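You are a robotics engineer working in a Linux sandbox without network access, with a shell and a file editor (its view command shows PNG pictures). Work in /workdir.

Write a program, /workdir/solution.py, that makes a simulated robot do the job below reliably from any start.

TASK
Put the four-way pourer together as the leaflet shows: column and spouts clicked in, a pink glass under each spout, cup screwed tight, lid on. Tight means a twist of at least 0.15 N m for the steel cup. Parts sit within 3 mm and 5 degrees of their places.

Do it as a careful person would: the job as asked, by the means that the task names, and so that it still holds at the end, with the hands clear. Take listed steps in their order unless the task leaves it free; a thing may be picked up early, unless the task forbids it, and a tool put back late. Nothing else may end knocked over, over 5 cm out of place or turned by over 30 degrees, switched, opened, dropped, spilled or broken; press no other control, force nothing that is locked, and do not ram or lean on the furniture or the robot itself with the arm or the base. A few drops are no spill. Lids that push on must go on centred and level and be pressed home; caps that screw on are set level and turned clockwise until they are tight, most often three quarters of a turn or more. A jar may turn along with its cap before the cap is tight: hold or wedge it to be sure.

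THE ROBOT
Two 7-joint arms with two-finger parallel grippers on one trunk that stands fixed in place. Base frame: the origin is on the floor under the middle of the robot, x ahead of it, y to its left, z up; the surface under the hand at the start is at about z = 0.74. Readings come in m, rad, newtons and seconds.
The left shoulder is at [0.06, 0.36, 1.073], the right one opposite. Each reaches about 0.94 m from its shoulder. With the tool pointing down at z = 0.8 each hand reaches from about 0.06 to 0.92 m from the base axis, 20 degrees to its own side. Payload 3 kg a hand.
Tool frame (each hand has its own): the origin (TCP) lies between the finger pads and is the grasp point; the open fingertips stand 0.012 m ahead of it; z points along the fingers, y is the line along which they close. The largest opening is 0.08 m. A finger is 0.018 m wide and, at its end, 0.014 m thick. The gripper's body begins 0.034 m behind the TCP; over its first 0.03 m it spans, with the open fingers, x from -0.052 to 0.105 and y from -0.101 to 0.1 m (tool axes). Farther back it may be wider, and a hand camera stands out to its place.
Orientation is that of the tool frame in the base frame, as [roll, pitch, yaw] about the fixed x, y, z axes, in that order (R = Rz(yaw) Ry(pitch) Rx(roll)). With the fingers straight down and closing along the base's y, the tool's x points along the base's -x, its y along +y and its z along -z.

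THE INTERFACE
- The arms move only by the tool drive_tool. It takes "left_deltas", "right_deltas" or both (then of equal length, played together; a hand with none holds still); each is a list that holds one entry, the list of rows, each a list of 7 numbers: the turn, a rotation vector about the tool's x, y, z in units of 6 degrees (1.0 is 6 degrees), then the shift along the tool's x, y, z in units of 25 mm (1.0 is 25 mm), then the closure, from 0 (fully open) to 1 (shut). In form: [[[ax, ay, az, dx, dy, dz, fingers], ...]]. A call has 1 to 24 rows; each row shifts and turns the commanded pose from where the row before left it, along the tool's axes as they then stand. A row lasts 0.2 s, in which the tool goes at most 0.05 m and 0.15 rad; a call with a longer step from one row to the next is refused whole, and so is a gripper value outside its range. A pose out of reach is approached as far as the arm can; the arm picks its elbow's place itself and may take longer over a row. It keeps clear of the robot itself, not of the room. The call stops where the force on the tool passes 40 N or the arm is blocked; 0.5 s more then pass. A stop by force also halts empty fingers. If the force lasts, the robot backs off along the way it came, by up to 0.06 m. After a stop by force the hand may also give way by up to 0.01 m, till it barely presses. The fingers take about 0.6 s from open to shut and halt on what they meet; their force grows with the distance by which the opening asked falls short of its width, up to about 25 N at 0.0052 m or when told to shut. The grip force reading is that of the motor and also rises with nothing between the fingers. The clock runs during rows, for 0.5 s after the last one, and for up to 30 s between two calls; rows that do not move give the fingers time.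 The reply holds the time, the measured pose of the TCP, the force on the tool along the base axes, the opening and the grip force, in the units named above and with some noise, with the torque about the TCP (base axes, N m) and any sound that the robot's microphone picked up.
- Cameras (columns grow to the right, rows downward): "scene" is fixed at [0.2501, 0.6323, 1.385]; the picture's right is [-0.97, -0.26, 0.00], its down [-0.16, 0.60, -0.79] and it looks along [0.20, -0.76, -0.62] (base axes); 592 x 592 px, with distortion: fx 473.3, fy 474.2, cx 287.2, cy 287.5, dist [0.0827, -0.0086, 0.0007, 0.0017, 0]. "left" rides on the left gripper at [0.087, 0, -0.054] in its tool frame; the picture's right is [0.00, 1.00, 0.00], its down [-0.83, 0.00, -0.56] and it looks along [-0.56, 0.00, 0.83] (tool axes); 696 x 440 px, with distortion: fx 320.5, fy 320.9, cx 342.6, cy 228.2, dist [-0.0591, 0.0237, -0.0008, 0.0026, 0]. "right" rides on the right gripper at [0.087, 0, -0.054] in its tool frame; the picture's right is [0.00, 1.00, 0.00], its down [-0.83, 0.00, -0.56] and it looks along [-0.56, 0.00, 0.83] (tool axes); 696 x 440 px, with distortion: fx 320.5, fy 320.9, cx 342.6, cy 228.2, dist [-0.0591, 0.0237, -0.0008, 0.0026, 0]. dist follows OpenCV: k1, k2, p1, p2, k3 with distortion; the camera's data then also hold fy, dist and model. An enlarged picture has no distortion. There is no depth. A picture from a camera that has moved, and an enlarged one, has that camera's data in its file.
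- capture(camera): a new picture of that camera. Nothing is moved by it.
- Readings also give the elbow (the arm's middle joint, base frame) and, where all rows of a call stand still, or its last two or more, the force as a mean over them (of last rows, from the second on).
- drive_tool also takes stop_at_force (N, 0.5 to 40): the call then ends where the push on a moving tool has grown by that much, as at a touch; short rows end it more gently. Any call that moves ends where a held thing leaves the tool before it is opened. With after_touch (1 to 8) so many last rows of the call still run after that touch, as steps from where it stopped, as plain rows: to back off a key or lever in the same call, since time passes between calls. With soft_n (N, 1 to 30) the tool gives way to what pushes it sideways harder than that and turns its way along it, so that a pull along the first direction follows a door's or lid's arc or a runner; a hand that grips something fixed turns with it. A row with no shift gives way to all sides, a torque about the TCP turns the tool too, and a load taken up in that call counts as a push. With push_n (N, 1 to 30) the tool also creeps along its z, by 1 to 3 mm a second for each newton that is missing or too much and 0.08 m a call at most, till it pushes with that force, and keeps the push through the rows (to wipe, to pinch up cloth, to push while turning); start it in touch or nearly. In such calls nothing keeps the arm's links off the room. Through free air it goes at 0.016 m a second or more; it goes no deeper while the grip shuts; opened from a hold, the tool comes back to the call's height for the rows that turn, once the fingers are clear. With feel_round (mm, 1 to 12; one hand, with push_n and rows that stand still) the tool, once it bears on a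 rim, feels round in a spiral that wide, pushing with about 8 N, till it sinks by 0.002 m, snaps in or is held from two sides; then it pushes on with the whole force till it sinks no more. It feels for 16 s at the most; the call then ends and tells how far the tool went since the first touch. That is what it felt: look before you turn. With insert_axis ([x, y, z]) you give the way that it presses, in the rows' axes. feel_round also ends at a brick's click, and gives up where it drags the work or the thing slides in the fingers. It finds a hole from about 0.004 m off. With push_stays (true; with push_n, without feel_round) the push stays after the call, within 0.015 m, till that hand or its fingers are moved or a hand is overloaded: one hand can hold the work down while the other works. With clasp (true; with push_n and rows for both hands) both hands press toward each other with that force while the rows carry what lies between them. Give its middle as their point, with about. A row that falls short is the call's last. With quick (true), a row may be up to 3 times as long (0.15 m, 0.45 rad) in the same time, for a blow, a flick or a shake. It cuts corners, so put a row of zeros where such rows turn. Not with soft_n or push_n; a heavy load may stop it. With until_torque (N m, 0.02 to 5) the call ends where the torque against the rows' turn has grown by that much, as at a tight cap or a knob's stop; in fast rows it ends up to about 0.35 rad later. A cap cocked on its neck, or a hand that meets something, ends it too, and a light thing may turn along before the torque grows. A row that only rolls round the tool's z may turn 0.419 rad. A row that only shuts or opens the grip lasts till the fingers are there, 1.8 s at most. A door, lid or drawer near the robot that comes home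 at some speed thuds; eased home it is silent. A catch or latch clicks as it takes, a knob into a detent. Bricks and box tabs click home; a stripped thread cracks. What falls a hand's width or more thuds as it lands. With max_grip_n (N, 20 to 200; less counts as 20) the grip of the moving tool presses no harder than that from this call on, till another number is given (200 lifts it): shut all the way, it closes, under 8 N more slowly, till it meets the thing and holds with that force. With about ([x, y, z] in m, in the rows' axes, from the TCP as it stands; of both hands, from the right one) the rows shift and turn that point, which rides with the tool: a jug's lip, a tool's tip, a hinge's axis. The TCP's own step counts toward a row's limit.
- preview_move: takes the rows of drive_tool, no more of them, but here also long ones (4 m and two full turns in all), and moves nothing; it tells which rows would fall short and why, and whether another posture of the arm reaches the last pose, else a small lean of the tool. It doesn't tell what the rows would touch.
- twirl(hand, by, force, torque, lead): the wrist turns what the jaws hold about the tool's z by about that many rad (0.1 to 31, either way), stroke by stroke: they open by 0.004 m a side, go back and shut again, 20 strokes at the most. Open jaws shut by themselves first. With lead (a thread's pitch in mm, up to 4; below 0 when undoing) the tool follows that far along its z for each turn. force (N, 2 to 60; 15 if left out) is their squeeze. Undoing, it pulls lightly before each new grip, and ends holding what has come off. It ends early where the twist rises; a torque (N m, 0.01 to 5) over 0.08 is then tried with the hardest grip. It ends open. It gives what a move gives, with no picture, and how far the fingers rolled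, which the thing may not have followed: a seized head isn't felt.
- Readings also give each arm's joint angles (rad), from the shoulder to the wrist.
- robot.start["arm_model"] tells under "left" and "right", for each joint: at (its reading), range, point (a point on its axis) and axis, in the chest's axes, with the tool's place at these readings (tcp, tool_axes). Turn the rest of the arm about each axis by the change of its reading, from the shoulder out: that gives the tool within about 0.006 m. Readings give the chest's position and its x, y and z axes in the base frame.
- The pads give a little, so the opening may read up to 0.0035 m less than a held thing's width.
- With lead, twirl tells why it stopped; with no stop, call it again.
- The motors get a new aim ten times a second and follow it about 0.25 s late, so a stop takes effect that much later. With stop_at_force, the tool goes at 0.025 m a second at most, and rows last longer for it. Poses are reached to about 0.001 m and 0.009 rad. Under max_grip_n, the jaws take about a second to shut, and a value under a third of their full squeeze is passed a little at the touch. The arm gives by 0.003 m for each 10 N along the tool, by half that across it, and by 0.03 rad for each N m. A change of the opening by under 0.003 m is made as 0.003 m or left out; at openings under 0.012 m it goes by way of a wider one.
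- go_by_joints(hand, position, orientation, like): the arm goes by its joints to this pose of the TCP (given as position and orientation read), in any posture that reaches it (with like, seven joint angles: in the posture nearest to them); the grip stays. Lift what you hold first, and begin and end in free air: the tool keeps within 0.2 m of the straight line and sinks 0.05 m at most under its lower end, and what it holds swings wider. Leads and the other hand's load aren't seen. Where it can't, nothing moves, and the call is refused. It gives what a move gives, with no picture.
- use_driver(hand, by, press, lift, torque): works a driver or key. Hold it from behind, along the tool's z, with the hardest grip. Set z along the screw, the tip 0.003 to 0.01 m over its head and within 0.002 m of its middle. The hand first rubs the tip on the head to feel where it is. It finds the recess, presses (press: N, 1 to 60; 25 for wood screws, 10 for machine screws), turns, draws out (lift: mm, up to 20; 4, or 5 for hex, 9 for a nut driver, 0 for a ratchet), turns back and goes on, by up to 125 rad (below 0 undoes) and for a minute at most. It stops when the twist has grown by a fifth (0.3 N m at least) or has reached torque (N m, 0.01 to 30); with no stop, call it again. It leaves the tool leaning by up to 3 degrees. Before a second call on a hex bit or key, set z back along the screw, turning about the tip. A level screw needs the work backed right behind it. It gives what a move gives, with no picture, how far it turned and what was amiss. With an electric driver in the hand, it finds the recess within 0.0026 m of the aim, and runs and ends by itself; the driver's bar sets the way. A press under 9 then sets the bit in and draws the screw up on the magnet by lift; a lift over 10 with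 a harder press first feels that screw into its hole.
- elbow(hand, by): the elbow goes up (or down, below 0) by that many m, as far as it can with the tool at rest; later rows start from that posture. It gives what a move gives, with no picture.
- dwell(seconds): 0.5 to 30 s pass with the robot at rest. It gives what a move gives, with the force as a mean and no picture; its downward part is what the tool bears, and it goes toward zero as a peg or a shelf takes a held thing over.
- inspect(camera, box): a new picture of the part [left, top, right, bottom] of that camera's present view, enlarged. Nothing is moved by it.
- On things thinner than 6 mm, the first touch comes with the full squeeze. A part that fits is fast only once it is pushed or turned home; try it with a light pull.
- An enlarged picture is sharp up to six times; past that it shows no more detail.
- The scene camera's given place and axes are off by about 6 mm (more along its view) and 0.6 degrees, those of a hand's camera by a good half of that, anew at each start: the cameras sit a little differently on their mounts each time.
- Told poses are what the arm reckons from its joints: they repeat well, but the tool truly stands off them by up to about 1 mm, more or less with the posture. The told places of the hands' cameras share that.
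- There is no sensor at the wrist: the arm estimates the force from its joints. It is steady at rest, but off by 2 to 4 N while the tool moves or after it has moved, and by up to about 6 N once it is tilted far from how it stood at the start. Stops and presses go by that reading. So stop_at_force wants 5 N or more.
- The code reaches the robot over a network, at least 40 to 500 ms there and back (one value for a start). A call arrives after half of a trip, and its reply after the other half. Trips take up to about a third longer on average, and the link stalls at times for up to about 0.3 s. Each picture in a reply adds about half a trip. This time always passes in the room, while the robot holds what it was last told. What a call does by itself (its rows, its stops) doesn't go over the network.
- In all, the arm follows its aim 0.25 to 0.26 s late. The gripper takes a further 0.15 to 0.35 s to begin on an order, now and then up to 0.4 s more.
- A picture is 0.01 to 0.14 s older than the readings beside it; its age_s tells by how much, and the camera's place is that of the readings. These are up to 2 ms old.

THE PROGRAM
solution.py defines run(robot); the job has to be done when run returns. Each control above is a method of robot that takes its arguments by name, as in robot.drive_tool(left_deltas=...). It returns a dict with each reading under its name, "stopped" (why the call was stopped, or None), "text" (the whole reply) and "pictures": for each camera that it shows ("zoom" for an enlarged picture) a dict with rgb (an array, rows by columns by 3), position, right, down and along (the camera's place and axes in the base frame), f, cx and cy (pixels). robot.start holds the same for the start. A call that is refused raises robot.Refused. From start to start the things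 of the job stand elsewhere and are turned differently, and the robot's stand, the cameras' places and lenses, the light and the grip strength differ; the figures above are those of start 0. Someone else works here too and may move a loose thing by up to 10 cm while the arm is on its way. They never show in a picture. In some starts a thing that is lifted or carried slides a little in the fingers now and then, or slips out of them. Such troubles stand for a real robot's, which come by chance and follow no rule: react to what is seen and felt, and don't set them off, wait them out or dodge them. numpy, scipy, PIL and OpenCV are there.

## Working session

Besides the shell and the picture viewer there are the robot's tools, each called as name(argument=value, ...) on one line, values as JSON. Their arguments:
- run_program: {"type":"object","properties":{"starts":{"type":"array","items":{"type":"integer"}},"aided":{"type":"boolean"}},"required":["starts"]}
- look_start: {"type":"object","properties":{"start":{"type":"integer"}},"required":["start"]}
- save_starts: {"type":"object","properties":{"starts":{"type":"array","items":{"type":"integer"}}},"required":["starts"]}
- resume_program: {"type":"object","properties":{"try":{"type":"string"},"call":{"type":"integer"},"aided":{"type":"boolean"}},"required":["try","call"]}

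Start 0 reads:
time: 0.0
left_position: [0.4091, 0.0403, 1.0847]
left_orientation: [-3.141, 0.0, -3.138]
left_wrist_force: [0.0, 0.0, 0.0]
left_moment: [0.0, 0.0, 0.0]
left_width: 0.0801
left_gripper_force: 0.2
left_joint angles: [0.618, -0.234, 0.117, 2.293, 0.031, 1.08, 0.719]
left_elbow: [0.0601, 0.3481, 1.399]
right_position: [0.4005, -0.4112, 1.0733]
right_orientation: [-3.142, 0.0, 3.142]
right_wrist_force: [0.0, 0.0, 0.0]
right_moment: [0.0, 0.0, 0.0]
right_width: 0.0801
right_gripper_force: 0.1
right_joint angles: [-0.127, -0.648, -0.021, 2.674, -0.014, 1.117, -0.138]
right_elbow: [-0.0639, -0.346, 1.3749]
chest position: [-0.0001, -0.0001, 1.0731]
chest axes: [[1.0, 0.0004, 0.0], [-0.0004, 1.0, 0.0], [0.0, 0.0, 1.0]]
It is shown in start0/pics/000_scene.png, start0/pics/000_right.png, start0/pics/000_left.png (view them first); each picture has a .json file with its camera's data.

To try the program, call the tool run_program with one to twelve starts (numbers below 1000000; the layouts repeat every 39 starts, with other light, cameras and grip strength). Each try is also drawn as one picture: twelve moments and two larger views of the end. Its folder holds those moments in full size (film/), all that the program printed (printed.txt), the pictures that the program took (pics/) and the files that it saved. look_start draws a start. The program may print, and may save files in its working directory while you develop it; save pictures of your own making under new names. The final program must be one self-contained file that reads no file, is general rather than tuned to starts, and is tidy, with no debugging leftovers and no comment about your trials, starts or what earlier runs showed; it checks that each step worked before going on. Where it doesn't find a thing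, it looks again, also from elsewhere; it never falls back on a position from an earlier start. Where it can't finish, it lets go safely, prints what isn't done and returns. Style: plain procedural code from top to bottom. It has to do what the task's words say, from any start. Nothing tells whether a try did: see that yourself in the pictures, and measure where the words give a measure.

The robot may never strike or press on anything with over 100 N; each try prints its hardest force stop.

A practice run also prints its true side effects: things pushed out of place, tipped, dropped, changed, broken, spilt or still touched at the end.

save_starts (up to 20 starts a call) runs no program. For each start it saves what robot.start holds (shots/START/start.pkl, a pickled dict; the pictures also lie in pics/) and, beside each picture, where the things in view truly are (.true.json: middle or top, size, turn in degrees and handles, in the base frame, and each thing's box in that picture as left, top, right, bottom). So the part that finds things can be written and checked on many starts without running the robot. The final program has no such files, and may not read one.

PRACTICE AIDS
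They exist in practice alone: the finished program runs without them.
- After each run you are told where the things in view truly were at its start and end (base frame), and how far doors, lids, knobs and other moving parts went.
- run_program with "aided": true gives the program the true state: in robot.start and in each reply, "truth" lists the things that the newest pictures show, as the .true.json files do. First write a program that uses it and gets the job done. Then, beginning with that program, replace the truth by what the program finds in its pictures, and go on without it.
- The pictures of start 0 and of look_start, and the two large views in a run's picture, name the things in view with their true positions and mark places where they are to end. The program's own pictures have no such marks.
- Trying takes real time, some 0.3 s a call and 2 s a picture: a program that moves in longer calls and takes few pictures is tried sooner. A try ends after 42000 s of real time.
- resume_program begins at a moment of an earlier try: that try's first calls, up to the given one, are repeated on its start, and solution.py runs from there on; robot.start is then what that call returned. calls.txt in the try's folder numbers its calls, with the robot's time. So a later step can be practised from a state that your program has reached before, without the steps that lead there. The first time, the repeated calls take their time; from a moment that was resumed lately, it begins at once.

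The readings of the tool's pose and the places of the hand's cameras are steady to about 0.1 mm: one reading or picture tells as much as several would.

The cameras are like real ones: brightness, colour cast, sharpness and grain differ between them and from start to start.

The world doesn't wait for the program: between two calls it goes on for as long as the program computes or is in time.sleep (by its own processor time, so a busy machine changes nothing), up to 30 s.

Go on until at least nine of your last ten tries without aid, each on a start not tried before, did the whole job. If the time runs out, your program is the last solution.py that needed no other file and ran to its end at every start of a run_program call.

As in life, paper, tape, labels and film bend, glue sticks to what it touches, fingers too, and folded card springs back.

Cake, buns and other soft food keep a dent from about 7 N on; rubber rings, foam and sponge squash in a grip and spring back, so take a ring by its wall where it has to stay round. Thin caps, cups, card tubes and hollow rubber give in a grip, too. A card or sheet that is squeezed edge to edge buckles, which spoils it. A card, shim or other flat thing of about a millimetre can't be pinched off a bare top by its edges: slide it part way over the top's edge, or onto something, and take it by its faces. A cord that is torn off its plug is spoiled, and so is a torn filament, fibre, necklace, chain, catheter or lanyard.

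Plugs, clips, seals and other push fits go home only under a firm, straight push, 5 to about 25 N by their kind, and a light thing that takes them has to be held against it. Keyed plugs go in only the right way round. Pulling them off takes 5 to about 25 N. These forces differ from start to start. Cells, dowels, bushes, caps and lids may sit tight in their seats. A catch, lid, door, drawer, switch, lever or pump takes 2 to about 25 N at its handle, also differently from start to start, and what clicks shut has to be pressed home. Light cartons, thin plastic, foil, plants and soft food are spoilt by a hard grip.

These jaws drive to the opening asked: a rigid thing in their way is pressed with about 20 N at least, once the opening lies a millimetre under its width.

```bash
cd /workdir; ls -laR . | head -50; cat start0/pics/*.json; nproc; free -g; python3 -c "import cv2, scipy, numpy; print(cv2.__version__, scipy.__version__, numpy.__version__)"
```

```text
.:
total 16
drwxr-xr-x  4 agent agent 4096 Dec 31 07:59 .
drwxr-xr-x 22 root  root  4096 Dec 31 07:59 ..
drwxr-xr-x  2 agent agent 4096 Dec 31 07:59 pics
drwxr-xr-x  3 agent agent 4096 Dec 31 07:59 start0

./pics:
total 8
drwxr-xr-x 2 agent agent 4096 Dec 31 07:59 .
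drwxr-xr-x 4 agent agent 4096 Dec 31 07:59 ..

./start0:
total 12
drwxr-xr-x 3 agent agent 4096 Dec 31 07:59 .
drwxr-xr-x 4 agent agent 4096 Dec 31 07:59 ..
drwxr-xr-x 2 agent agent 4096 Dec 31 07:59 pics

./start0/pics:
total 1216
drwxr-xr-x 2 agent agent   4096 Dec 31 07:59 .
drwxr-xr-x 3 agent agent   4096 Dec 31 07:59 ..
-rw-r--r-- 1 agent agent    274 Jan  1  1970 000_left.json
-rw-r--r-- 1 agent agent 401381 Jan  1  1970 000_left.png
-rw-r--r-- 1 agent agent    275 Jan  1  1970 000_right.json
-rw-r--r-- 1 agent agent 331568 Jan  1  1970 000_right.png
-rw-r--r-- 1 agent agent    275 Jan  1  1970 000_scene.json
-rw-r--r-- 1 agent agent 491121 Jan  1  1970 000_scene.png
{"position": [0.3221, 0.0398, 1.1372], "right": [-0.003, 1.0, -0.0003], "down": [0.8263, 0.0026, 0.5632], "along": [0.5632, 0.0014, -0.8263], "f": 320.5, "cx": 342.6, "cy": 228.2, "fy": 320.9, "dist": [-0.0591, 0.0237, -0.0008, 0.0026, 0], "model": "radial", "age_s": 0.045}{"position": [0.3141, -0.4108, 1.1274], "right": [-0.0006, 1.0, 0.0001], "down": [0.8264, 0.0004, 0.5632], "along": [0.5632, 0.0005, -0.8264], "f": 320.5, "cx": 342.6, "cy": 228.2, "fy": 320.9, "dist": [-0.0591, 0.0237, -0.0008, 0.0026, 0], "model": "radial", "age_s": 0.025}{"position": [0.2501, 0.6323, 1.385], "right": [-0.9663, -0.2573, 0.0], "down": [-0.1591, 0.5975, -0.786], "along": [0.2022, -0.7595, -0.6183], "f": 473.3, "cx": 287.2, "cy": 287.5, "fy": 474.2, "dist": [0.0827, -0.0086, 0.0007, 0.0017, 0], "model": "radial", "age_s": 0.094}2
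               total        used        free      shared  buff/cache   available
Mem:               3           0           3           0           0           3
Swap:              0           0           0
4.12.0 1.16.1 2.3.5
```

View /workdir/start0/pics/000_scene.png

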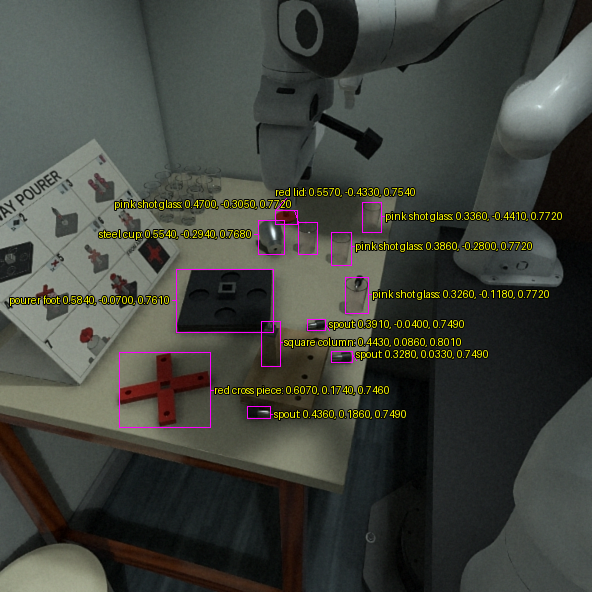

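View /workdir/start0/pics/000_right.png

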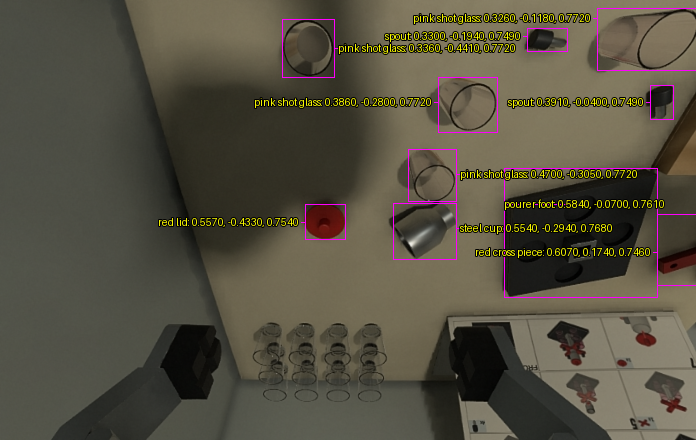

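View /workdir/start0/pics/000_left.png

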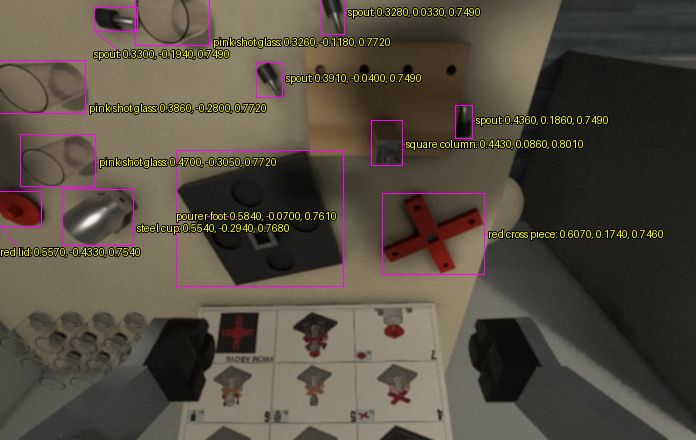

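save_starts(starts=[0,1,2,3,4,5,6,7,8,9,10,11,12,13,14,15,16,17,18,19])

```text
shots/0: start.pkl, pics/000_scene.true.json, pics/000_right.true.json, pics/000_left.true.json
shots/1: start.pkl, pics/000_scene.true.json, pics/000_right.true.json, pics/000_left.true.json
shots/2: start.pkl, pics/000_scene.true.json, pics/000_right.true.json, pics/000_left.true.json
shots/3: start.pkl, pics/000_scene.true.json, pics/000_right.true.json, pics/000_left.true.json
shots/4: start.pkl, pics/000_scene.true.json, pics/000_right.true.json, pics/000_left.true.json
shots/5: start.pkl, pics/000_scene.true.json, pics/000_right.true.json, pics/000_left.true.json
shots/6: start.pkl, pics/000_scene.true.json, pics/000_right.true.json, pics/000_left.true.json
shots/7: start.pkl, pics/000_scene.true.json, pics/000_right.true.json, pics/000_left.true.json
shots/8: start.pkl, pics/000_scene.true.json, pics/000_right.true.json, pics/000_left.true.json
shots/9: start.pkl, pics/000_scene.true.json, pics/000_right.true.json, pics/000_left.true.json
shots/10: start.pkl, pics/000_scene.true.json, pics/000_right.true.json, pics/000_left.true.json
shots/11: start.pkl, pics/000_scene.true.json, pics/000_right.true.json, pics/000_left.true.json
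shots/12: start.pkl, pics/000_scene.true.json, pics/000_right.true.json, pics/000_left.true.json
shots/13: start.pkl, pics/000_scene.true.json, pics/000_right.true.json, pics/000_left.true.json
shots/14: start.pkl, pics/000_scene.true.json, pics/000_right.true.json, pics/000_left.true.json
shots/15: start.pkl, pics/000_scene.true.json, pics/000_right.true.json, pics/000_left.true.json
shots/16: start.pkl, pics/000_scene.true.json, pics/000_right.true.json, pics/000_left.true.json
shots/17: start.pkl, pics/000_scene.true.json, pics/000_right.true.json, pics/000_left.true.json
shots/18: start.pkl, pics/000_scene.true.json, pics/000_right.true.json, pics/000_left.true.json
shots/19: start.pkl, pics/000_scene.true.json, pics/000_right.true.json, pics/000_left.true.json
```

look_start(start=1)

```text
time: 0.0
left_position: [0.433, 0.5529, 0.9949]
left_orientation: [-3.141, 0.0, 3.141]
left_wrist_force: [0.0, 0.0, 0.0]
left_moment: [0.0, 0.0, 0.0]
left_width: 0.0799
left_gripper_force: 0.1
left_joint angles: [-0.428, -0.278, -0.049, 2.588, -0.017, 0.831, -0.463]
left_elbow: [0.051, 0.361, 1.3991]
right_position: [0.5635, -0.3913, 1.0064]
right_orientation: [-3.141, 0.0, -3.141]
right_wrist_force: [0.0, 0.0, 0.0]
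right_moment: [0.0, 0.0, 0.0]
right_width: 0.0799
right_gripper_force: 0.0
right_joint angles: [-0.073, -0.049, 0.01, 2.306, 0.0, 0.885, -0.063]
right_elbow: [0.1269, -0.364, 1.3931]
chest position: [0.0, -0.0, 1.0729]
chest axes: [[1.0, 0.0004, 0.0], [-0.0004, 1.0, 0.0], [0.0, 0.0, 1.0]]
pictures: runs/002_start1/pics/000_scene.png, runs/002_start1/pics/000_right.png, runs/002_start1/pics/000_left.png
```

```bash
cd /workdir; ls; ls shots/0 shots/0/pics; cat shots/0/pics/000_scene.true.json; echo; cat shots/0/pics/000_left.true.json; python3 -c "
import pickle
d=pickle.load(open('shots/0/start.pkl','rb'))
for k,v in d.items():
    if k!='pictures': print(k, v)
print({k:{kk:(vv if kk!='rgb' else vv.shape) for kk,vv in v.items()} for k,v in d['pictures'].items()})
"
```

```text
pics
runs
shots
start0
shots/0:
pics
start.pkl

shots/0/pics:
000_left.json
000_left.png
000_left.true.json
000_right.json
000_right.png
000_right.true.json
000_scene.json
000_scene.png
000_scene.true.json
{"time_s": 0.0, "things": [{"name": "pourer foot", "centre": [0.584, -0.07, 0.761], "size": [0.18, 0.18, 0.042], "yaw": 15.0, "tilt": 0, "foot_top_z": [0.74, 0.782], "box": [176, 269, 273, 332]}, {"name": "red cross piece", "centre": [0.607, 0.174, 0.746], "size": [0.148, 0.148, 0.012], "yaw": -151.0, "tilt": 0, "foot_top_z": [0.74, 0.752], "box": [119, 352, 210, 427]}, {"name": "pink shot glass", "centre": [0.326, -0.118, 0.772], "size": [0.046, 0.046, 0.064], "yaw": -65.0, "tilt": 0, "foot_top_z": [0.74, 0.804], "box": [345, 277, 368, 313]}, {"name": "pink shot glass", "centre": [0.386, -0.28, 0.772], "size": [0.046, 0.046, 0.064], "yaw": -47.0, "tilt": 0, "foot_top_z": [0.74, 0.804], "box": [331, 232, 351, 265]}, {"name": "pink shot glass", "centre": [0.47, -0.305, 0.772], "size": [0.046, 0.046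, 0.064], "yaw": 6.0, "tilt": 0, "foot_top_z": [0.74, 0.804], "box": [298, 222, 317, 254]}, {"name": "pink shot glass", "centre": [0.336, -0.441, 0.772], "size": [0.046, 0.046, 0.064], "yaw": -22.0, "tilt": 0, "foot_top_z": [0.74, 0.804], "box": [362, 202, 381, 232]}, {"name": "red lid", "centre": [0.557, -0.433, 0.754], "size": [0.058, 0.058, 0.028], "yaw": -83.0, "tilt": 0, "foot_top_z": [0.74, 0.768], "box": [275, 210, 297, 224]}, {"name": "square column", "centre": [0.443, 0.086, 0.801], "size": [0.024, 0.024, 0.111], "yaw": -90.0, "tilt": 0, "foot_top_z": [0.746, 0.857], "box": [261, 321, 280, 366]}, {"name": "spout", "centre": [0.391, -0.04, 0.749], "size": [0.018, 0.018, 0.036], "yaw": 118.0, "tilt": 91, "foot_top_z": [0.739, 0.759], "box": [307, 319, 325, 330]}, {"name": "spout", "centre": [0.328, 0.033, 0.749], "size": [0.018, 0.018, 0.036], "yaw": 118.0, "tilt": 91, "foot_top_z": [0.738, 0.76], "box": [331, 351, 352, 362]}, {"name": "spout", "centre": [0.33, -0.194, 0.749], "size": [0.018, 0.018, 0.036], "yaw": 174.0, "tilt": 91, "foot_top_z": [0.736, 0.762]}, {"name": "spout", "centre": [0.436, 0.186, 0.749], "size": [0.018, 0.018, 0.036], "yaw": 92.0, "tilt": 91, "foot_top_z": [0.738, 0.76], "box": [247, 406, 270, 418]}, {"name": "steel cup", "centre": [0.554, -0.294, 0.768], "size": [0.056, 0.056, 0.07], "yaw": 119.0, "tilt": 73, "foot_top_z": [0.73, 0.805], "box": [258, 220, 284, 254]}]}
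{"time_s": 0.0, "things": [{"name": "pourer foot", "centre": [0.584, -0.07, 0.761], "size": [0.18, 0.18, 0.042], "yaw": 15.0, "tilt": 0, "foot_top_z": [0.74, 0.782], "box": [176, 150, 343, 286]}, {"name": "red cross piece", "centre": [0.607, 0.174, 0.746], "size": [0.148, 0.148, 0.012], "yaw": -151.0, "tilt": 0, "foot_top_z": [0.74, 0.752], "box": [382, 193, 484, 274]}, {"name": "pink shot glass", "centre": [0.326, -0.118, 0.772], "size": [0.046, 0.046, 0.064], "yaw": -65.0, "tilt": 0, "foot_top_z": [0.74, 0.804], "box": [135, -4, 209, 45]}, {"name": "pink shot glass", "centre": [0.386, -0.28, 0.772], "size": [0.046, 0.046, 0.064], "yaw": -47.0, "tilt": 0, "foot_top_z": [0.74, 0.804], "box": [-5, 60, 85, 113]}, {"name": "pink shot glass", "centre": [0.47, -0.305, 0.772], "size": [0.046, 0.046, 0.064], "yaw": 6.0, "tilt": 0, "foot_top_z": [0.74, 0.804], "box": [20, 134, 95, 186]}, {"name": "pink shot glass", "centre": [0.336, -0.441, 0.772], "size": [0.046, 0.046, 0.064], "yaw": -22.0, "tilt": 0, "foot_top_z": [0.74, 0.804]}, {"name": "red lid", "centre": [0.557, -0.433, 0.754], "size": [0.058, 0.058, 0.028], "yaw": -83.0, "tilt": 0, "foot_top_z": [0.74, 0.768], "box": [-6, 191, 41, 226]}, {"name": "square column", "centre": [0.443, 0.086, 0.801], "size": [0.024, 0.024, 0.111], "yaw": -90.0, "tilt": 0, "foot_top_z": [0.746, 0.857], "box": [371, 120, 402, 165]}, {"name": "spout", "centre": [0.391, -0.04, 0.749], "size": [0.018, 0.018, 0.036], "yaw": 118.0, "tilt": 91, "foot_top_z": [0.739, 0.759], "box": [256, 62, 282, 97]}, {"name": "spout", "centre": [0.328, 0.033, 0.749], "size": [0.018, 0.018, 0.036], "yaw": 118.0, "tilt": 91, "foot_top_z": [0.738, 0.76], "box": [321, -5, 344, 34]}, {"name": "spout", "centre": [0.33, -0.194, 0.749], "size": [0.018, 0.018, 0.036], "yaw":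 174.0, "tilt": 91, "foot_top_z": [0.736, 0.762], "box": [94, 7, 137, 31]}, {"name": "spout", "centre": [0.436, 0.186, 0.749], "size": [0.018, 0.018, 0.036], "yaw": 92.0, "tilt": 91, "foot_top_z": [0.738, 0.76], "box": [455, 105, 472, 138]}, {"name": "steel cup", "centre": [0.554, -0.294, 0.768], "size": [0.056, 0.056, 0.07], "yaw": 119.0, "tilt": 73, "foot_top_z": [0.73, 0.805], "box": [62, 189, 133, 245]}]}stopped None
text time: 0.0
left_position: [0.4091, 0.0403, 1.0847]
left_orientation: [-3.141, 0.0, -3.138]
left_wrist_force: [0.0, 0.0, 0.0]
left_moment: [0.0, 0.0, 0.0]
left_width: 0.0801
left_gripper_force: 0.2
left_joint angles: [0.618, -0.234, 0.117, 2.293, 0.031, 1.08, 0.719]
left_elbow: [0.0601, 0.3481, 1.399]
right_position: [0.4005, -0.4112, 1.0733]
right_orientation: [-3.142, 0.0, 3.142]
right_wrist_force: [0.0, 0.0, 0.0]
right_moment: [0.0, 0.0, 0.0]
right_width: 0.0801
right_gripper_force: 0.1
right_joint angles: [-0.127, -0.648, -0.021, 2.674, -0.014, 1.117, -0.138]
right_elbow: [-0.0639, -0.346, 1.3749]
chest position: [-0.0001, -0.0001, 1.0731]
chest axes: [[1.0, 0.0004, 0.0], [-0.0004, 1.0, 0.0], [0.0, 0.0, 1.0]]
time 0.0
left_position [0.4091, 0.0403, 1.0847]
left_orientation [-3.141, 0.0, -3.138]
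left_wrist_force [0.0, 0.0, 0.0]
left_moment [0.0, 0.0, 0.0]
left_width 0.0801
left_gripper_force 0.2
left_joint angles [0.618, -0.234, 0.117, 2.293, 0.031, 1.08, 0.719]
left_elbow [0.0601, 0.3481, 1.399]
right_position [0.4005, -0.4112, 1.0733]
right_orientation [-3.142, 0.0, 3.142]
right_wrist_force [0.0, 0.0, 0.0]
right_moment [0.0, 0.0, 0.0]
right_width 0.0801
right_gripper_force 0.1
right_joint angles [-0.127, -0.648, -0.021, 2.674, -0.014, 1.117, -0.138]
right_elbow [-0.0639, -0.346, 1.3749]
chest position [-0.0001, -0.0001, 1.0731]
chest axes [[1.0, 0.0004, 0.0], [-0.0004, 1.0, 0.0], [0.0, 0.0, 1.0]]
arm_model {'left': {'at': [0.61767, -0.23335, 0.11694, 2.29266, 0.03142, 1.08088, 0.71925], 'range': [[-2.86234, 2.86234], [-1.72788, 1.72788], [-2.86234, 2.86234], [0.10472, 3.03687], [-2.86234, 2.86234], [-0.57596, 3.12414], [-3.64774, 2.07694]], 'point': [[0.06, 0.36, 0.0], [0.06, 0.36, 0.0], [0.0004, 0.4023, 0.3074], [0.0598, 0.3483, 0.3264], [0.3428, 0.0982, 0.2185], [0.3428, 0.0982, 0.2185], [0.4091, 0.0403, 0.1115]], 'axis': [[0.0, 0.0, -1.0], [0.5792, 0.8152, 0.0], [0.1885, -0.1339, -0.9729], [0.6678, 0.7439, 0.027], [-0.665, 0.58, 0.4705], [0.657, 0.7539, -0.0007], [0.0005, 0.0006, 1.0]], 'slides': [False, False, False, False, False, False, False], 'tcp': [0.409, 0.0403, 0.0115], 'tool_axes': [[-1.0, -0.0025, 0.0005], [-0.0025, 1.0, -0.0006], [-0.0005, -0.0006, -1.0]]}, 'right': {'at': [-0.12776, -0.64822, -0.02042, 2.67315, -0.01361, 1.11684, -0.13806], 'range': [[-2.86234, 2.86234], [-1.72788, 1.72788], [-2.86234, 2.86234], [0.10472, 3.03687], [-2.86234, 2.86234], [-0.57596, 3.12414], [-3.64774, 2.07694]], 'point': [[0.06, -0.36, 0.0], [0.06, -0.36, 0.0], [-0.1292, -0.3357, 0.2519], [-0.0642, -0.3457, 0.3017], [0.3132, -0.3993, 0.2073], [0.3132, -0.3993, 0.2073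], [0.4004, -0.4114, 0.1003]], 'axis': [[0.0, 0.0, 1.0], [0.1274, 0.9919, 0.0], [-0.5988, 0.0769, 0.7972], [0.1436, 0.9896, 0.0124], [0.89, -0.1237, -0.4388], [0.1377, 0.9905, 0.0001], [-0.0003, 0.0001, -1.0]], 'slides': [False, False, False, False, False, False, False], 'tcp': [0.4004, -0.4114, 0.0003], 'tool_axes': [[-1.0, 0.0, 0.0003], [0.0, 1.0, 0.0001], [-0.0003, 0.0001, -1.0]]}}
{'scene': {'position': array([0.2501, 0.6323, 1.385 ]), 'right': array([-0.9663, -0.2573,  0.    ]), 'down': array([-0.1591,  0.5975, -0.786 ]), 'along': array([ 0.2022, -0.7595, -0.6183]), 'f': 473.3, 'cx': 287.2, 'cy': 287.5, 'fy': 474.2, 'dist': array([ 0.0827, -0.0086,  0.0007,  0.0017,  0.    ]), 'model': 'radial', 'age_s': 0.094, 'rgb': (592, 592, 3)}, 'right': {'position': array([ 0.3141, -0.4108,  1.1274]), 'right': array([-6.e-04,  1.e+00,  1.e-04]), 'down': array([8.264e-01, 4.000e-04, 5.632e-01]), 'along': array([ 5.632e-01,  5.000e-04, -8.264e-01]), 'f': 320.5, 'cx': 342.6, 'cy': 228.2, 'fy': 320.9, 'dist': array([-0.0591,  0.0237, -0.0008,  0.0026,  0.    ]), 'model': 'radial', 'age_s': 0.025, 'rgb': (440, 696, 3)}, 'left': {'position': array([0.3221, 0.0398, 1.1372]), 'right': array([-3.e-03,  1.e+00, -3.e-04]), 'down': array([0.8263, 0.0026, 0.5632]), 'along': array([ 0.5632,  0.0014, -0.8263]), 'f': 320.5, 'cx': 342.6, 'cy': 228.2, 'fy': 320.9, 'dist': array([-0.0591,  0.0237, -0.0008,  0.0026,  0.    ]), 'model': 'radial', 'age_s': 0.045, 'rgb': (440, 696, 3)}}
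```

View /workdir/runs/002_start1/pics/000_scene.png

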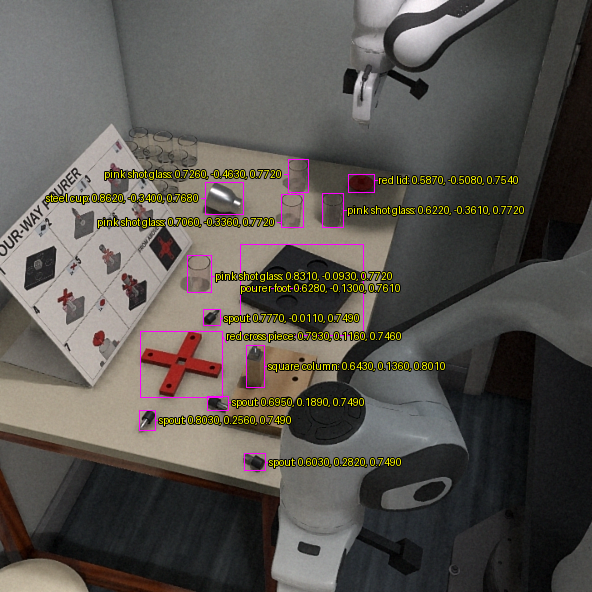

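save_starts(starts=[20,21,22,23,24,25,26,27,28,29,30,31,32,33,34,35,36,37,38])

```text
shots/20: start.pkl, pics/000_scene.true.json, pics/000_right.true.json, pics/000_left.true.json
shots/21: start.pkl, pics/000_scene.true.json, pics/000_right.true.json, pics/000_left.true.json
shots/22: start.pkl, pics/000_scene.true.json, pics/000_right.true.json, pics/000_left.true.json
shots/23: start.pkl, pics/000_scene.true.json, pics/000_right.true.json, pics/000_left.true.json
shots/24: start.pkl, pics/000_scene.true.json, pics/000_right.true.json, pics/000_left.true.json
shots/25: start.pkl, pics/000_scene.true.json, pics/000_right.true.json, pics/000_left.true.json
shots/26: start.pkl, pics/000_scene.true.json, pics/000_right.true.json, pics/000_left.true.json
shots/27: start.pkl, pics/000_scene.true.json, pics/000_right.true.json, pics/000_left.true.json
shots/28: start.pkl, pics/000_scene.true.json, pics/000_right.true.json, pics/000_left.true.json
shots/29: start.pkl, pics/000_scene.true.json, pics/000_right.true.json, pics/000_left.true.json
shots/30: start.pkl, pics/000_scene.true.json, pics/000_right.true.json, pics/000_left.true.json
shots/31: start.pkl, pics/000_scene.true.json, pics/000_right.true.json, pics/000_left.true.json
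shots/32: start.pkl, pics/000_scene.true.json, pics/000_right.true.json, pics/000_left.true.json
shots/33: start.pkl, pics/000_scene.true.json, pics/000_right.true.json, pics/000_left.true.json
shots/34: start.pkl, pics/000_scene.true.json, pics/000_right.true.json, pics/000_left.true.json
shots/35: start.pkl, pics/000_scene.true.json, pics/000_right.true.json, pics/000_left.true.json
shots/36: start.pkl, pics/000_scene.true.json, pics/000_right.true.json, pics/000_left.true.json
shots/37: start.pkl, pics/000_scene.true.json, pics/000_right.true.json, pics/000_left.true.json
shots/38: start.pkl, pics/000_scene.true.json, pics/000_right.true.json, pics/000_left.true.json
```

```bash
cd /workdir; mkdir -p dev; cat > dev/lay.py <<'E'
import json,pickle,numpy as np
def truth(s):
    out=[]
    for c in ('scene','left','right'):
        for t in json.load(open(f'/workdir/shots/{s}/pics/000_{c}.true.json'))['things']:
            if not any(o['name']==t['name'] and np.allclose(o.get('centre',o.get('top')),t.get('centre',t.get('top'))) for o in out): out.append(t)
    return out
if __name__=='__main__':
  for s in range(39):
    d=pickle.load(open(f'shots/{s}/start.pkl','rb'))
    print('==',s,d['left_position'],d['right_position'],np.round(d['pictures']['scene']['position'],2), d['chest position'])
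    T=truth(s)
    names=sorted(set(t['name'] for t in T))
    for n in names:
        L=[t for t in T if t['name']==n]
        print('  ',n,L[0]['size'],' | '.join('%.2f %.2f %.3f y%d t%d'%(*t['centre'],t['yaw'],t['tilt']) for t in L))
E
python3 dev/lay.py | head -170
```

```text
== 0 [0.4091, 0.0403, 1.0847] [0.4005, -0.4112, 1.0733] [0.25 0.63 1.38] [-0.0001, -0.0001, 1.0731]
   pink shot glass [0.046, 0.046, 0.064] 0.33 -0.12 0.772 y-65 t0 | 0.39 -0.28 0.772 y-47 t0 | 0.47 -0.30 0.772 y6 t0 | 0.34 -0.44 0.772 y-22 t0
   pourer foot [0.18, 0.18, 0.042] 0.58 -0.07 0.761 y15 t0
   red cross piece [0.148, 0.148, 0.012] 0.61 0.17 0.746 y-151 t0
   red lid [0.058, 0.058, 0.028] 0.56 -0.43 0.754 y-83 t0
   spout [0.018, 0.018, 0.036] 0.39 -0.04 0.749 y118 t91 | 0.33 0.03 0.749 y118 t91 | 0.33 -0.19 0.749 y174 t91 | 0.44 0.19 0.749 y92 t91
   square column [0.024, 0.024, 0.111] 0.44 0.09 0.801 y-90 t0
   steel cup [0.056, 0.056, 0.07] 0.55 -0.29 0.768 y119 t73
== 1 [0.433, 0.5529, 0.9949] [0.5635, -0.3913, 1.0064] [0.35 0.98 1.86] [0.0, -0.0, 1.0729]
   pink shot glass [0.046, 0.046, 0.064] 0.62 -0.36 0.772 y80 t0 | 0.83 -0.09 0.772 y127 t0 | 0.73 -0.46 0.772 y94 t0 | 0.71 -0.34 0.772 y-51 t0
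   pourer foot [0.18, 0.18, 0.042] 0.63 -0.13 0.761 y-106 t0
   red cross piece [0.148, 0.148, 0.012] 0.79 0.12 0.746 y-90 t0
   red lid [0.058, 0.058, 0.028] 0.59 -0.51 0.754 y16 t0
   spout [0.018, 0.018, 0.036] 0.69 0.19 0.749 y68 t91 | 0.78 -0.01 0.749 y-12 t91 | 0.60 0.28 0.749 y81 t91 | 0.80 0.26 0.749 y-17 t91
   square column [0.024, 0.024, 0.111] 0.64 0.14 0.801 y-90 t0
   steel cup [0.056, 0.056, 0.07] 0.86 -0.34 0.768 y178 t73
== 2 [0.5223, 0.1262, 1.0913] [0.4512, -0.3355, 1.0691] [0.09 0.64 1.38] [-0.0001, -0.0, 1.0732]
   pink shot glass [0.046, 0.046, 0.064] 0.44 -0.05 0.772 y-167 t0 | 0.41 -0.36 0.772 y-42 t0 | 0.59 -0.45 0.772 y-128 t0 | 0.53 -0.37 0.772 y92 t0
   pourer foot [0.18, 0.18, 0.042] 0.59 -0.08 0.761 y-88 t0
   pourer leaflet [0.42, 0.193, 0.265] 0.84 0.06 0.873 y-85 t0
   red cross piece [0.148, 0.148, 0.012] 0.62 0.28 0.746 y-81 t0
   red lid [0.058, 0.058, 0.028] 0.72 -0.27 0.754 y20 t0
   spout [0.018, 0.018, 0.036] 0.47 0.33 0.749 y62 t91 | 0.61 0.13 0.749 y-158 t91 | 0.35 -0.15 0.749 y154 t91 | 0.41 0.03 0.749 y-165 t91
   square column [0.024, 0.024, 0.111] 0.49 0.19 0.801 y-90 t0
   steel cup [0.056, 0.056, 0.07] 0.58 -0.27 0.768 y175 t73
== 3 [0.4092, 0.0337, 1.0577] [0.4074, -0.4682, 1.0491] [ 0.12 -0.3   2.12] [0.0, 0.0001, 1.0731]
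   pink shot glass [0.046, 0.046, 0.064] 0.56 -0.30 0.772 y-150 t0 | 0.39 -0.43 0.772 y-21 t0 | 0.38 -0.33 0.772 y26 t0 | 0.35 -0.04 0.772 y-3 t0
   pourer foot [0.18, 0.18, 0.042] 0.51 -0.15 0.761 y-93 t0
   red cross piece [0.148, 0.148, 0.012] 0.59 0.21 0.746 y129 t0
   red lid [0.058, 0.058, 0.028] 0.33 -0.17 0.754 y-174 t0
   spout [0.018, 0.018, 0.036] 0.57 -0.01 0.749 y106 t91 | 0.45 -0.02 0.749 y-121 t91 | 0.65 -0.00 0.749 y155 t91 | 0.34 0.26 0.749 y90 t91
   square column [0.024, 0.024, 0.111] 0.44 0.14 0.801 y-90 t0
   steel cup [0.056, 0.056, 0.07] 0.65 -0.32 0.768 y-148 t73
== 4 [0.483, 0.0427, 1.0303] [0.3673, -0.422, 1.0643] [0.23 0.66 1.37] [-0.0001, 0.0001, 1.0729]
   pink shot glass [0.046, 0.046, 0.064] 0.37 -0.37 0.772 y166 t0 | 0.31 -0.47 0.772 y81 t0 | 0.55 -0.45 0.772 y179 t0 | 0.50 -0.35 0.772 y-51 t0
   pourer foot [0.18, 0.18, 0.042] 0.45 -0.15 0.761 y152 t0
   pourer leaflet [0.42, 0.193, 0.265] 0.86 0.01 0.873 y-94 t0
   red cross piece [0.148, 0.148, 0.012] 0.64 0.10 0.746 y-96 t0
   red lid [0.058, 0.058, 0.028] 0.71 -0.32 0.754 y2 t0
   spout [0.018, 0.018, 0.036] 0.31 0.02 0.749 y-147 t91 | 0.53 0.21 0.749 y-123 t91 | 0.38 0.01 0.749 y85 t91 | 0.61 -0.06 0.749 y47 t91
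   square column [0.024, 0.024, 0.111] 0.44 0.14 0.801 y-90 t0
   steel cup [0.056, 0.056, 0.07] 0.62 -0.29 0.768 y-87 t73
== 5 [0.6364, -0.0141, 1.0855] [0.3427, -0.3427, 1.0812] [0.2  0.64 1.45] [-0.0001, 0.0001, 1.0731]
   pink shot glass [0.046, 0.046, 0.064] 0.39 0.01 0.772 y-90 t0 | 0.34 -0.28 0.772 y-32 t0 | 0.61 -0.41 0.772 y-4 t0 | 0.65 -0.24 0.772 y-105 t0
   pourer foot [0.18, 0.18, 0.042] 0.40 -0.12 0.761 y176 t0
   pourer leaflet [0.42, 0.193, 0.265] 0.82 0.12 0.873 y-79 t0
   red cross piece [0.148, 0.148, 0.012] 0.57 0.17 0.746 y58 t0
   red lid [0.058, 0.058, 0.028] 0.44 -0.39 0.754 y113 t0
   shot glass [0.046, 0.046, 0.064] 0.80 -0.25 0.772 y90 t0
   spout [0.018, 0.018, 0.036] 0.30 0.17 0.749 y88 t91 | 0.54 -0.04 0.749 y-147 t91 | 0.44 0.33 0.749 y100 t91 | 0.35 0.07 0.749 y-67 t91
   square column [0.024, 0.024, 0.111] 0.44 0.19 0.801 y-90 t0
   steel cup [0.056, 0.056, 0.07] 0.61 -0.13 0.768 y-88 t73
== 6 [0.5192, 0.1094, 1.0472] [0.5441, -0.341, 1.0166] [0.23 0.6  1.43] [0.0, -0.0002, 1.073]
   pink shot glass [0.046, 0.046, 0.064] 0.58 -0.48 0.772 y75 t0 | 0.41 -0.07 0.772 y-180 t0 | 0.58 -0.41 0.772 y85 t0 | 0.44 -0.27 0.772 y83 t0
   pourer foot [0.18, 0.18, 0.042] 0.61 -0.11 0.761 y-155 t0
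   red cross piece [0.148, 0.148, 0.012] 0.67 0.11 0.746 y92 t0
   red lid [0.058, 0.058, 0.028] 0.59 -0.28 0.754 y178 t0
   shot glass [0.046, 0.046, 0.064] 0.85 -0.37 0.772 y127 t0 | 0.85 -0.30 0.772 y90 t0 | 0.85 -0.43 0.772 y164 t0
   spout [0.018, 0.018, 0.036] 0.38 0.20 0.749 y-100 t91 | 0.56 0.14 0.749 y176 t91 | 0.46 0.27 0.749 y107 t91 | 0.39 0.28 0.749 y69 t91
   square column [0.024, 0.024, 0.111] 0.49 0.14 0.801 y-90 t0
   steel cup [0.056, 0.056, 0.07] 0.46 -0.39 0.768 y-80 t73
== 7 [0.5864, 0.0172, 1.0103] [0.4717, -0.3594, 1.0558] [0.45 0.72 1.4 ] [-0.0, 0.0, 1.073]
   pink shot glass [0.046, 0.046, 0.064] 0.51 -0.15 0.772 y159 t0 | 0.51 -0.41 0.772 y30 t0 | 0.49 0.01 0.772 y160 t0 | 0.82 -0.15 0.772 y-72 t0
   pourer foot [0.18, 0.18, 0.042] 0.67 -0.17 0.761 y89 t0
   pourer leaflet [0.42, 0.193, 0.265] 0.98 0.01 0.873 y-92 t0
   red cross piece [0.148, 0.148, 0.012] 0.76 0.24 0.746 y-167 t0
   red lid [0.058, 0.058, 0.028] 0.84 -0.34 0.754 y167 t0
   spout [0.018, 0.018, 0.036] 0.79 0.10 0.749 y148 t91 | 0.67 0.08 0.749 y-144 t91 | 0.49 0.28 0.749 y37 t91 | 0.73 0.01 0.749 y-13 t91
   square column [0.024, 0.024, 0.111] 0.59 0.19 0.801 y-90 t0
   steel cup [0.056, 0.056, 0.07] 0.75 -0.39 0.768 y-86 t73
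== 8 [0.565, -0.0136, 0.9942] [0.3681, -0.4221, 1.0427] [0.22 0.78 1.15] [0.0002, -0.0, 1.0731]
   pink shot glass [0.046, 0.046, 0.064] 0.34 -0.14 0.772 y-78 t0 | 0.37 -0.41 0.772 y-12 t0 | 0.28 -0.43 0.772 y143 t0 | 0.30 -0.22 0.772 y-156 t0
   pourer foot [0.18, 0.18, 0.042] 0.53 -0.08 0.761 y-86 t0
   pourer leaflet [0.42, 0.193, 0.265] 0.79 0.12 0.873 y-89 t0
   red cross piece [0.148, 0.148, 0.012] 0.52 0.21 0.746 y-8 t0
   red lid [0.058, 0.058, 0.028] 0.52 -0.43 0.754 y65 t0
   shot glass [0.046, 0.046, 0.064] 0.75 -0.25 0.772 y90 t0 | 0.81 -0.25 0.772 y-122 t0
   spout [0.018, 0.018, 0.036] 0.27 0.29 0.749 y-175 t91 | 0.39 -0.03 0.749 y145 t91 | 0.32 0.29 0.749 y-160 t91 | 0.30 -0.06 0.749 y-116 t91
   square column [0.024, 0.024, 0.111] 0.39 0.19 0.801 y-90 t0
   steel cup [0.056, 0.056, 0.07] 0.51 -0.28 0.768 y-161 t73
== 9 [0.6669, 0.191, 1.0575] [0.5418, -0.3883, 1.0835] [0.41 0.87 1.09] [0.0, 0.0, 1.0731]
   pink shot glass [0.046, 0.046, 0.064] 0.48 -0.31 0.772 y170 t0 | 0.79 -0.28 0.772 y30 t0 | 0.48 -0.41 0.772 y-55 t0 | 0.76 -0.40 0.772 y71 t0
   pourer foot [0.18, 0.18, 0.042] 0.59 -0.05 0.761 y54 t0
   pourer leaflet [0.42, 0.193, 0.265] 0.92 0.10 0.873 y-94 t0
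   red cross piece [0.148, 0.148, 0.012] 0.69 0.17 0.746 y-90 t0
   red lid [0.058, 0.058, 0.028] 0.55 -0.23 0.754 y-174 t0
   spout [0.018, 0.018, 0.036] 0.58 0.13 0.749 y-173 t91 | 0.48 0.32 0.749 y-162 t91 | 0.58 0.33 0.749 y-159 t91 | 0.74 0.28 0.749 y111 t91
   square column [0.024, 0.024, 0.111] 0.54 0.19 0.801 y-90 t0
   steel cup [0.056, 0.056, 0.07] 0.64 -0.32 0.768 y-18 t73
== 10 [0.5952, 0.0304, 1.0504] [0.5054, -0.4596, 1.0843] [0.31 0.5  1.51] [0.0, 0.0, 1.073]
   pink shot glass [0.046, 0.046, 0.064] 0.42 -0.35 0.772 y-148 t0 | 0.60 -0.41 0.772 y19 t0 | 0.71 -0.33 0.772 y131 t0 | 0.40 -0.42 0.772 y-69 t0
   pourer foot [0.18, 0.18, 0.042] 0.47 -0.16 0.761 y0 t0
   pourer leaflet [0.42, 0.193, 0.265] 0.84 0.02 0.873 y-84 t0
   red cross piece [0.148, 0.148, 0.012] 0.59 0.07 0.746 y-75 t0
   red lid [0.058, 0.058, 0.028] 0.50 -0.39 0.754 y170 t0
   shot glass [0.046, 0.046, 0.064] 0.80 -0.49 0.772 y-159 t0 | 0.80 -0.43 0.772 y164 t0
   spout [0.018, 0.018, 0.036] 0.32 0.16 0.749 y179 t91 | 0.38 -0.01 0.749 y-165 t91 | 0.32 -0.21 0.749 y-111 t91 | 0.43 -0.00 0.749 y124 t91
   square column [0.024, 0.024, 0.111] 0.44 0.14 0.801 y-90 t0
   steel cup [0.056, 0.056, 0.07] 0.64 -0.11 0.768 y-69 t73
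== 11 [0.6459, 0.0223, 1.0221] [0.5255, -0.4223, 1.0228] [0.34 0.63 1.45] [-0.0001, -0.0001, 1.073]
   pink shot glass [0.046, 0.046, 0.064] 0.37 -0.24 0.772 y114 t0 | 0.57 -0.27 0.772 y44 t0 | 0.68 -0.24 0.772 y-145 t0 | 0.48 -0.24 0.772 y-168 t0
   pourer foot [0.18, 0.18, 0.042] 0.49 -0.06 0.761 y-55 t0
   pourer leaflet [0.42, 0.193, 0.265] 0.83 0.09 0.873 y-97 t0
   red cross piece [0.148, 0.148, 0.012] 0.60 0.25 0.746 y-91 t0
   red lid [0.058, 0.058, 0.028] 0.71 -0.35 0.754 y-131 t0
   shot glass [0.046, 0.046, 0.064] 0.80 -0.44 0.772 y-159 t0 | 0.80 -0.38 0.772 y164 t0
   spout [0.018, 0.018, 0.036] 0.43 0.32 0.749 y96 t91 | 0.50 0.17 0.749 y80 t91 | 0.32 0.25 0.749 y165 t91 | 0.32 0.08 0.749 y95 t91
   square column [0.024, 0.024, 0.111] 0.44 0.19 0.801 y-90 t0
   steel cup [0.056, 0.056, 0.07] 0.46 -0.44 0.768 y-83 t73
== 12 [0.6448, 0.149, 1.0091] [0.4395, -0.2727, 1.0809] [0.14 0.56 1.42] [-0.0001, -0.0001, 1.0731]
   pink shot glass [0.046, 0.046, 0.064] 0.41 -0.14 0.772 y4 t0 | 0.40 -0.02 0.772 y136 t0 | 0.43 -0.40 0.772 y124 t0 | 0.70 -0.35 0.772 y-58 t0
   pourer foot [0.18, 0.18, 0.042] 0.66 -0.07 0.761 y90 t0
   pourer leaflet [0.42, 0.193, 0.265] 0.89 0.05 0.873 y-86 t0
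   red cross piece [0.148, 0.148, 0.012] 0.64 0.20 0.746 y93 t0
   red lid [0.058, 0.058, 0.028] 0.45 -0.26 0.754 y40 t0
   spout [0.018, 0.018, 0.036] 0.48 -0.01 0.749 y-36 t91 | 0.69 0.09 0.749 y159 t91 | 0.62 0.08 0.749 y-106 t91 | 0.49 -0.08 0.749 y-136 t91
   square column [0.024, 0.024, 0.111] 0.49 0.19 0.801 y-90 t0
   steel cup [0.056, 0.056, 0.07] 0.58 -0.26 0.768 y-89 t73
== 13 [0.4082, 0.046, 1.0807] [0.4936, -0.3405, 1.0501] [0.15 0.6  1.46] [-0.0001, 0.0001, 1.0731]
   pink shot glass [0.046, 0.046, 0.064] 0.69 -0.38 0.772 y-123 t0 | 0.52 -0.10 0.772 y-25 t0 | 0.43 -0.35 0.772 y163 t0 | 0.69 -0.27 0.772 y81 t0
   pourer foot [0.18, 0.18, 0.042] 0.69 -0.11 0.761 y-176 t0
   red cross piece [0.148, 0.148, 0.012] 0.70 0.20 0.746 y-88 t0
   red lid [0.058, 0.058, 0.028] 0.48 -0.44 0.754 y-152 t0
   spout [0.018, 0.018, 0.036] 0.51 0.02 0.749 y-128 t91 | 0.54 0.31 0.749 y167 t91 | 0.59 0.12 0.749 y165 t91 | 0.53 -0.04 0.749 y123 t91
   square column [0.024, 0.024, 0.111] 0.54 0.19 0.801 y-90 t0
   steel cup [0.056, 0.056, 0.07] 0.48 -0.25 0.768 y141 t73
== 14 [0.6437, -0.0247, 1.0538] [0.4908, -0.4808, 1.0155] [0.16 0.61 1.41] [0.0, -0.0, 1.0729]
   pink shot glass [0.046, 0.046, 0.064] 0.42 -0.51 0.772 y178 t0 | 0.61 -0.51 0.772 y174 t0 | 0.63 -0.37 0.772 y34 t0 | 0.63 -0.16 0.772 y-93 t0
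   pourer foot [0.18, 0.18, 0.042] 0.39 -0.12 0.761 y-129 t0
   pourer leaflet [0.42, 0.193, 0.265] 0.79 -0.04 0.873 y-88 t0
   red cross piece [0.148, 0.148, 0.012] 0.58 0.14 0.746 y-94 t0
   red lid [0.058, 0.058, 0.028] 0.40 -0.30 0.754 y73 t0
   shot glass [0.046, 0.046, 0.064] 0.75 -0.49 0.772 y-159 t0 | 0.75 -0.43 0.772 y164 t0
   spout [0.018, 0.018, 0.036] 0.29 0.27 0.749 y66 t91 | 0.49 0.25 0.749 y143 t91 | 0.39 0.23 0.749 y95 t91 | 0.62 -0.04 0.749 y169 t91
   square column [0.024, 0.024, 0.111] 0.39 0.14 0.801 y-90 t0
   steel cup [0.056, 0.056, 0.07] 0.32 -0.42 0.767 y-168 t70
== 15 [0.5606, 0.0325, 1.0484] [0.373, -0.4577, 1.0577] [ 0.38 -0.29  1.79] [-0.0001, -0.0001, 1.0729]
   pink shot glass [0.046, 0.046, 0.064] 0.39 -0.42 0.772 y-20 t0 | 0.43 -0.22 0.772 y-106 t0 | 0.40 -0.51 0.772 y7 t0 | 0.54 -0.54 0.772 y111 t0
   pourer foot [0.18, 0.18, 0.042] 0.64 -0.20 0.761 y-87 t0
   pourer leaflet [0.42, 0.193, 0.265] 0.90 -0.08 0.873 y-87 t0
   red cross piece [0.148, 0.148, 0.012] 0.66 0.12 0.746 y-6 t0
   red lid [0.058, 0.058, 0.028] 0.70 -0.39 0.754 y-121 t0
   spout [0.018, 0.018, 0.036] 0.48 -0.13 0.749 y156 t91 | 0.41 -0.08 0.749 y-170 t91 | 0.59 -0.07 0.749 y-150 t91 | 0.71 -0.05 0.749 y-169 t91
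   square column [0.024, 0.024, 0.111] 0.49 0.09 0.801 y-90 t0
   steel cup [0.056, 0.056, 0.07] 0.64 -0.50 0.768 y-80 t73
== 16 [0.4852, -0.0022, 1.0326] [0.434, -0.4944, 1.0928] [ 0.32 -0.23  1.82] [-0.0001, -0.0001, 1.073]
   pink shot glass [0.046, 0.046, 0.064] 0.61 -0.48 0.772 y126 t0 | 0.49 -0.44 0.772 y-40 t0 | 0.45 -0.18 0.772 y-11 t0 | 0.55 -0.27 0.772 y13 t0
   pourer foot [0.18, 0.18, 0.042] 0.62 -0.11 0.761 y-4 t0
   red cross piece [0.148, 0.148, 0.012] 0.70 0.16 0.746 y-178 t0
   red lid [0.058, 0.058, 0.028] 0.62 -0.39 0.754 y-104 t0
   spout [0.018, 0.018, 0.036] 0.66 0.03 0.749 y-151 t91 | 0.37 0.01 0.749 y-140 t91 | 0.46 -0.02 0.749 y-147 t91 | 0.41 0.30 0.749 y134 t91
   square column [0.024, 0.024, 0.111] 0.49 0.14 0.801 y-90 t0
   steel cup [0.056, 0.056, 0.07] 0.66 -0.28 0.768 y-46 t73
== 17 [0.478, -0.0839, 1.0442] [0.3478, -0.4704, 1.0323] [0.25 0.5  1.57] [-0.0, 0.0001, 1.0731]
   pink shot glass [0.046, 0.046, 0.064] 0.43 -0.10 0.772 y132 t0 | 0.67 -0.35 0.772 y43 t0 | 0.56 -0.36 0.772 y126 t0 | 0.55 -0.46 0.772 y-71 t0
   pourer foot [0.18, 0.18, 0.042] 0.57 -0.20 0.761 y-94 t0
   red cross piece [0.148, 0.148, 0.012] 0.65 0.06 0.746 y-79 t0
   red lid [0.058, 0.058, 0.028] 0.43 -0.52 0.754 y-90 t0
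   spout [0.018, 0.018, 0.036] 0.36 0.12 0.749 y-158 t91 | 0.40 -0.02 0.749 y155 t91 | 0.48 0.22 0.749 y-156 t91 | 0.63 -0.06 0.749 y86 t91
   square column [0.024, 0.024, 0.111] 0.49 0.09 0.801 y-90 t0
   steel cup [0.056, 0.056, 0.07] 0.41 -0.39 0.768 y144 t73
== 18 [0.4779, -0.0842, 1.09] [0.3517, -0.4289, 0.9972] [0.35 0.55 1.5 ] [-0.0, -0.0, 1.073]
   pink shot glass [0.046, 0.046, 0.064] 0.58 -0.37 0.772 y-60 t0 | 0.55 -0.50 0.772 y-67 t0 | 0.39 -0.24 0.772 y137 t0 | 0.42 -0.35 0.772 y4 t0
   pourer foot [0.18, 0.18, 0.042] 0.56 -0.15 0.761 y-90 t0
   red cross piece [0.148, 0.148, 0.012] 0.66 0.15 0.746 y-3 t0
   red lid [0.058, 0.058, 0.028] 0.41 -0.48 0.754 y-13 t0
   spout [0.018, 0.018, 0.036] 0.47 -0.01 0.749 y154 t91 | 0.39 -0.00 0.749 y87 t91 | 0.56 0.22 0.749 y152 t91 | 0.59 -0.01 0.749 y-164 t91
   square column [0.024, 0.024, 0.111] 0.49 0.14 0.801 y-90 t0
   steel cup [0.056, 0.056, 0.07] 0.70 -0.37 0.768 y156 t73
== 19 [0.6309, 0.0289, 1.0509] [0.455, -0.3885, 0.9963] [-0.09 -0.03  2.06] [-0.0, 0.0, 1.0732]Traceback (most recent call last):
  File "/workdir/dev/lay.py", line 16, in <module>
    print('  ',n,L[0]['size'],' | '.join('%.2f %.2f %.3f y%d t%d'%(*t['centre'],t['yaw'],t['tilt']) for t in L))
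    ~~~~~^^^^^^^^^^^^^^^^^^^^^^^^^^^^^^^^^^^^^^^^^^^^^^^^^^^^^^^^^^^^^^^^^^^^^^^^^^^^^^^^^^^^^^^^^^^^^^^^^^^^^^^
BrokenPipeError: [Errno 32] Broken pipe
```

```bash
cd /workdir; python3 -c "
import pickle,numpy as np
from PIL import Image
ims=[pickle.load(open(f'shots/{s}/start.pkl','rb'))['pictures']['scene']['rgb'] for s in range(2,8)]
Image.fromarray(np.vstack([np.hstack(ims[:3]),np.hstack(ims[3:])])).save('dev/m.png')
"; python3 -c "import matplotlib; print(matplotlib.__version__)"; pip list 2>/dev/null | head -50; which gcc g++ cc
```

```text
Traceback (most recent call last):
  File "<string>", line 1, in <module>
    import matplotlib; print(matplotlib.__version__)
    ^^^^^^^^^^^^^^^^^
ModuleNotFoundError: No module named 'matplotlib'
which: no gcc in (/usr/local/sbin:/usr/local/bin:/usr/sbin:/usr/bin:/sbin:/bin)
which: no g++ in (/usr/local/sbin:/usr/local/bin:/usr/sbin:/usr/bin:/sbin:/bin)
which: no cc in (/usr/local/sbin:/usr/local/bin:/usr/sbin:/usr/bin:/sbin:/bin)
```

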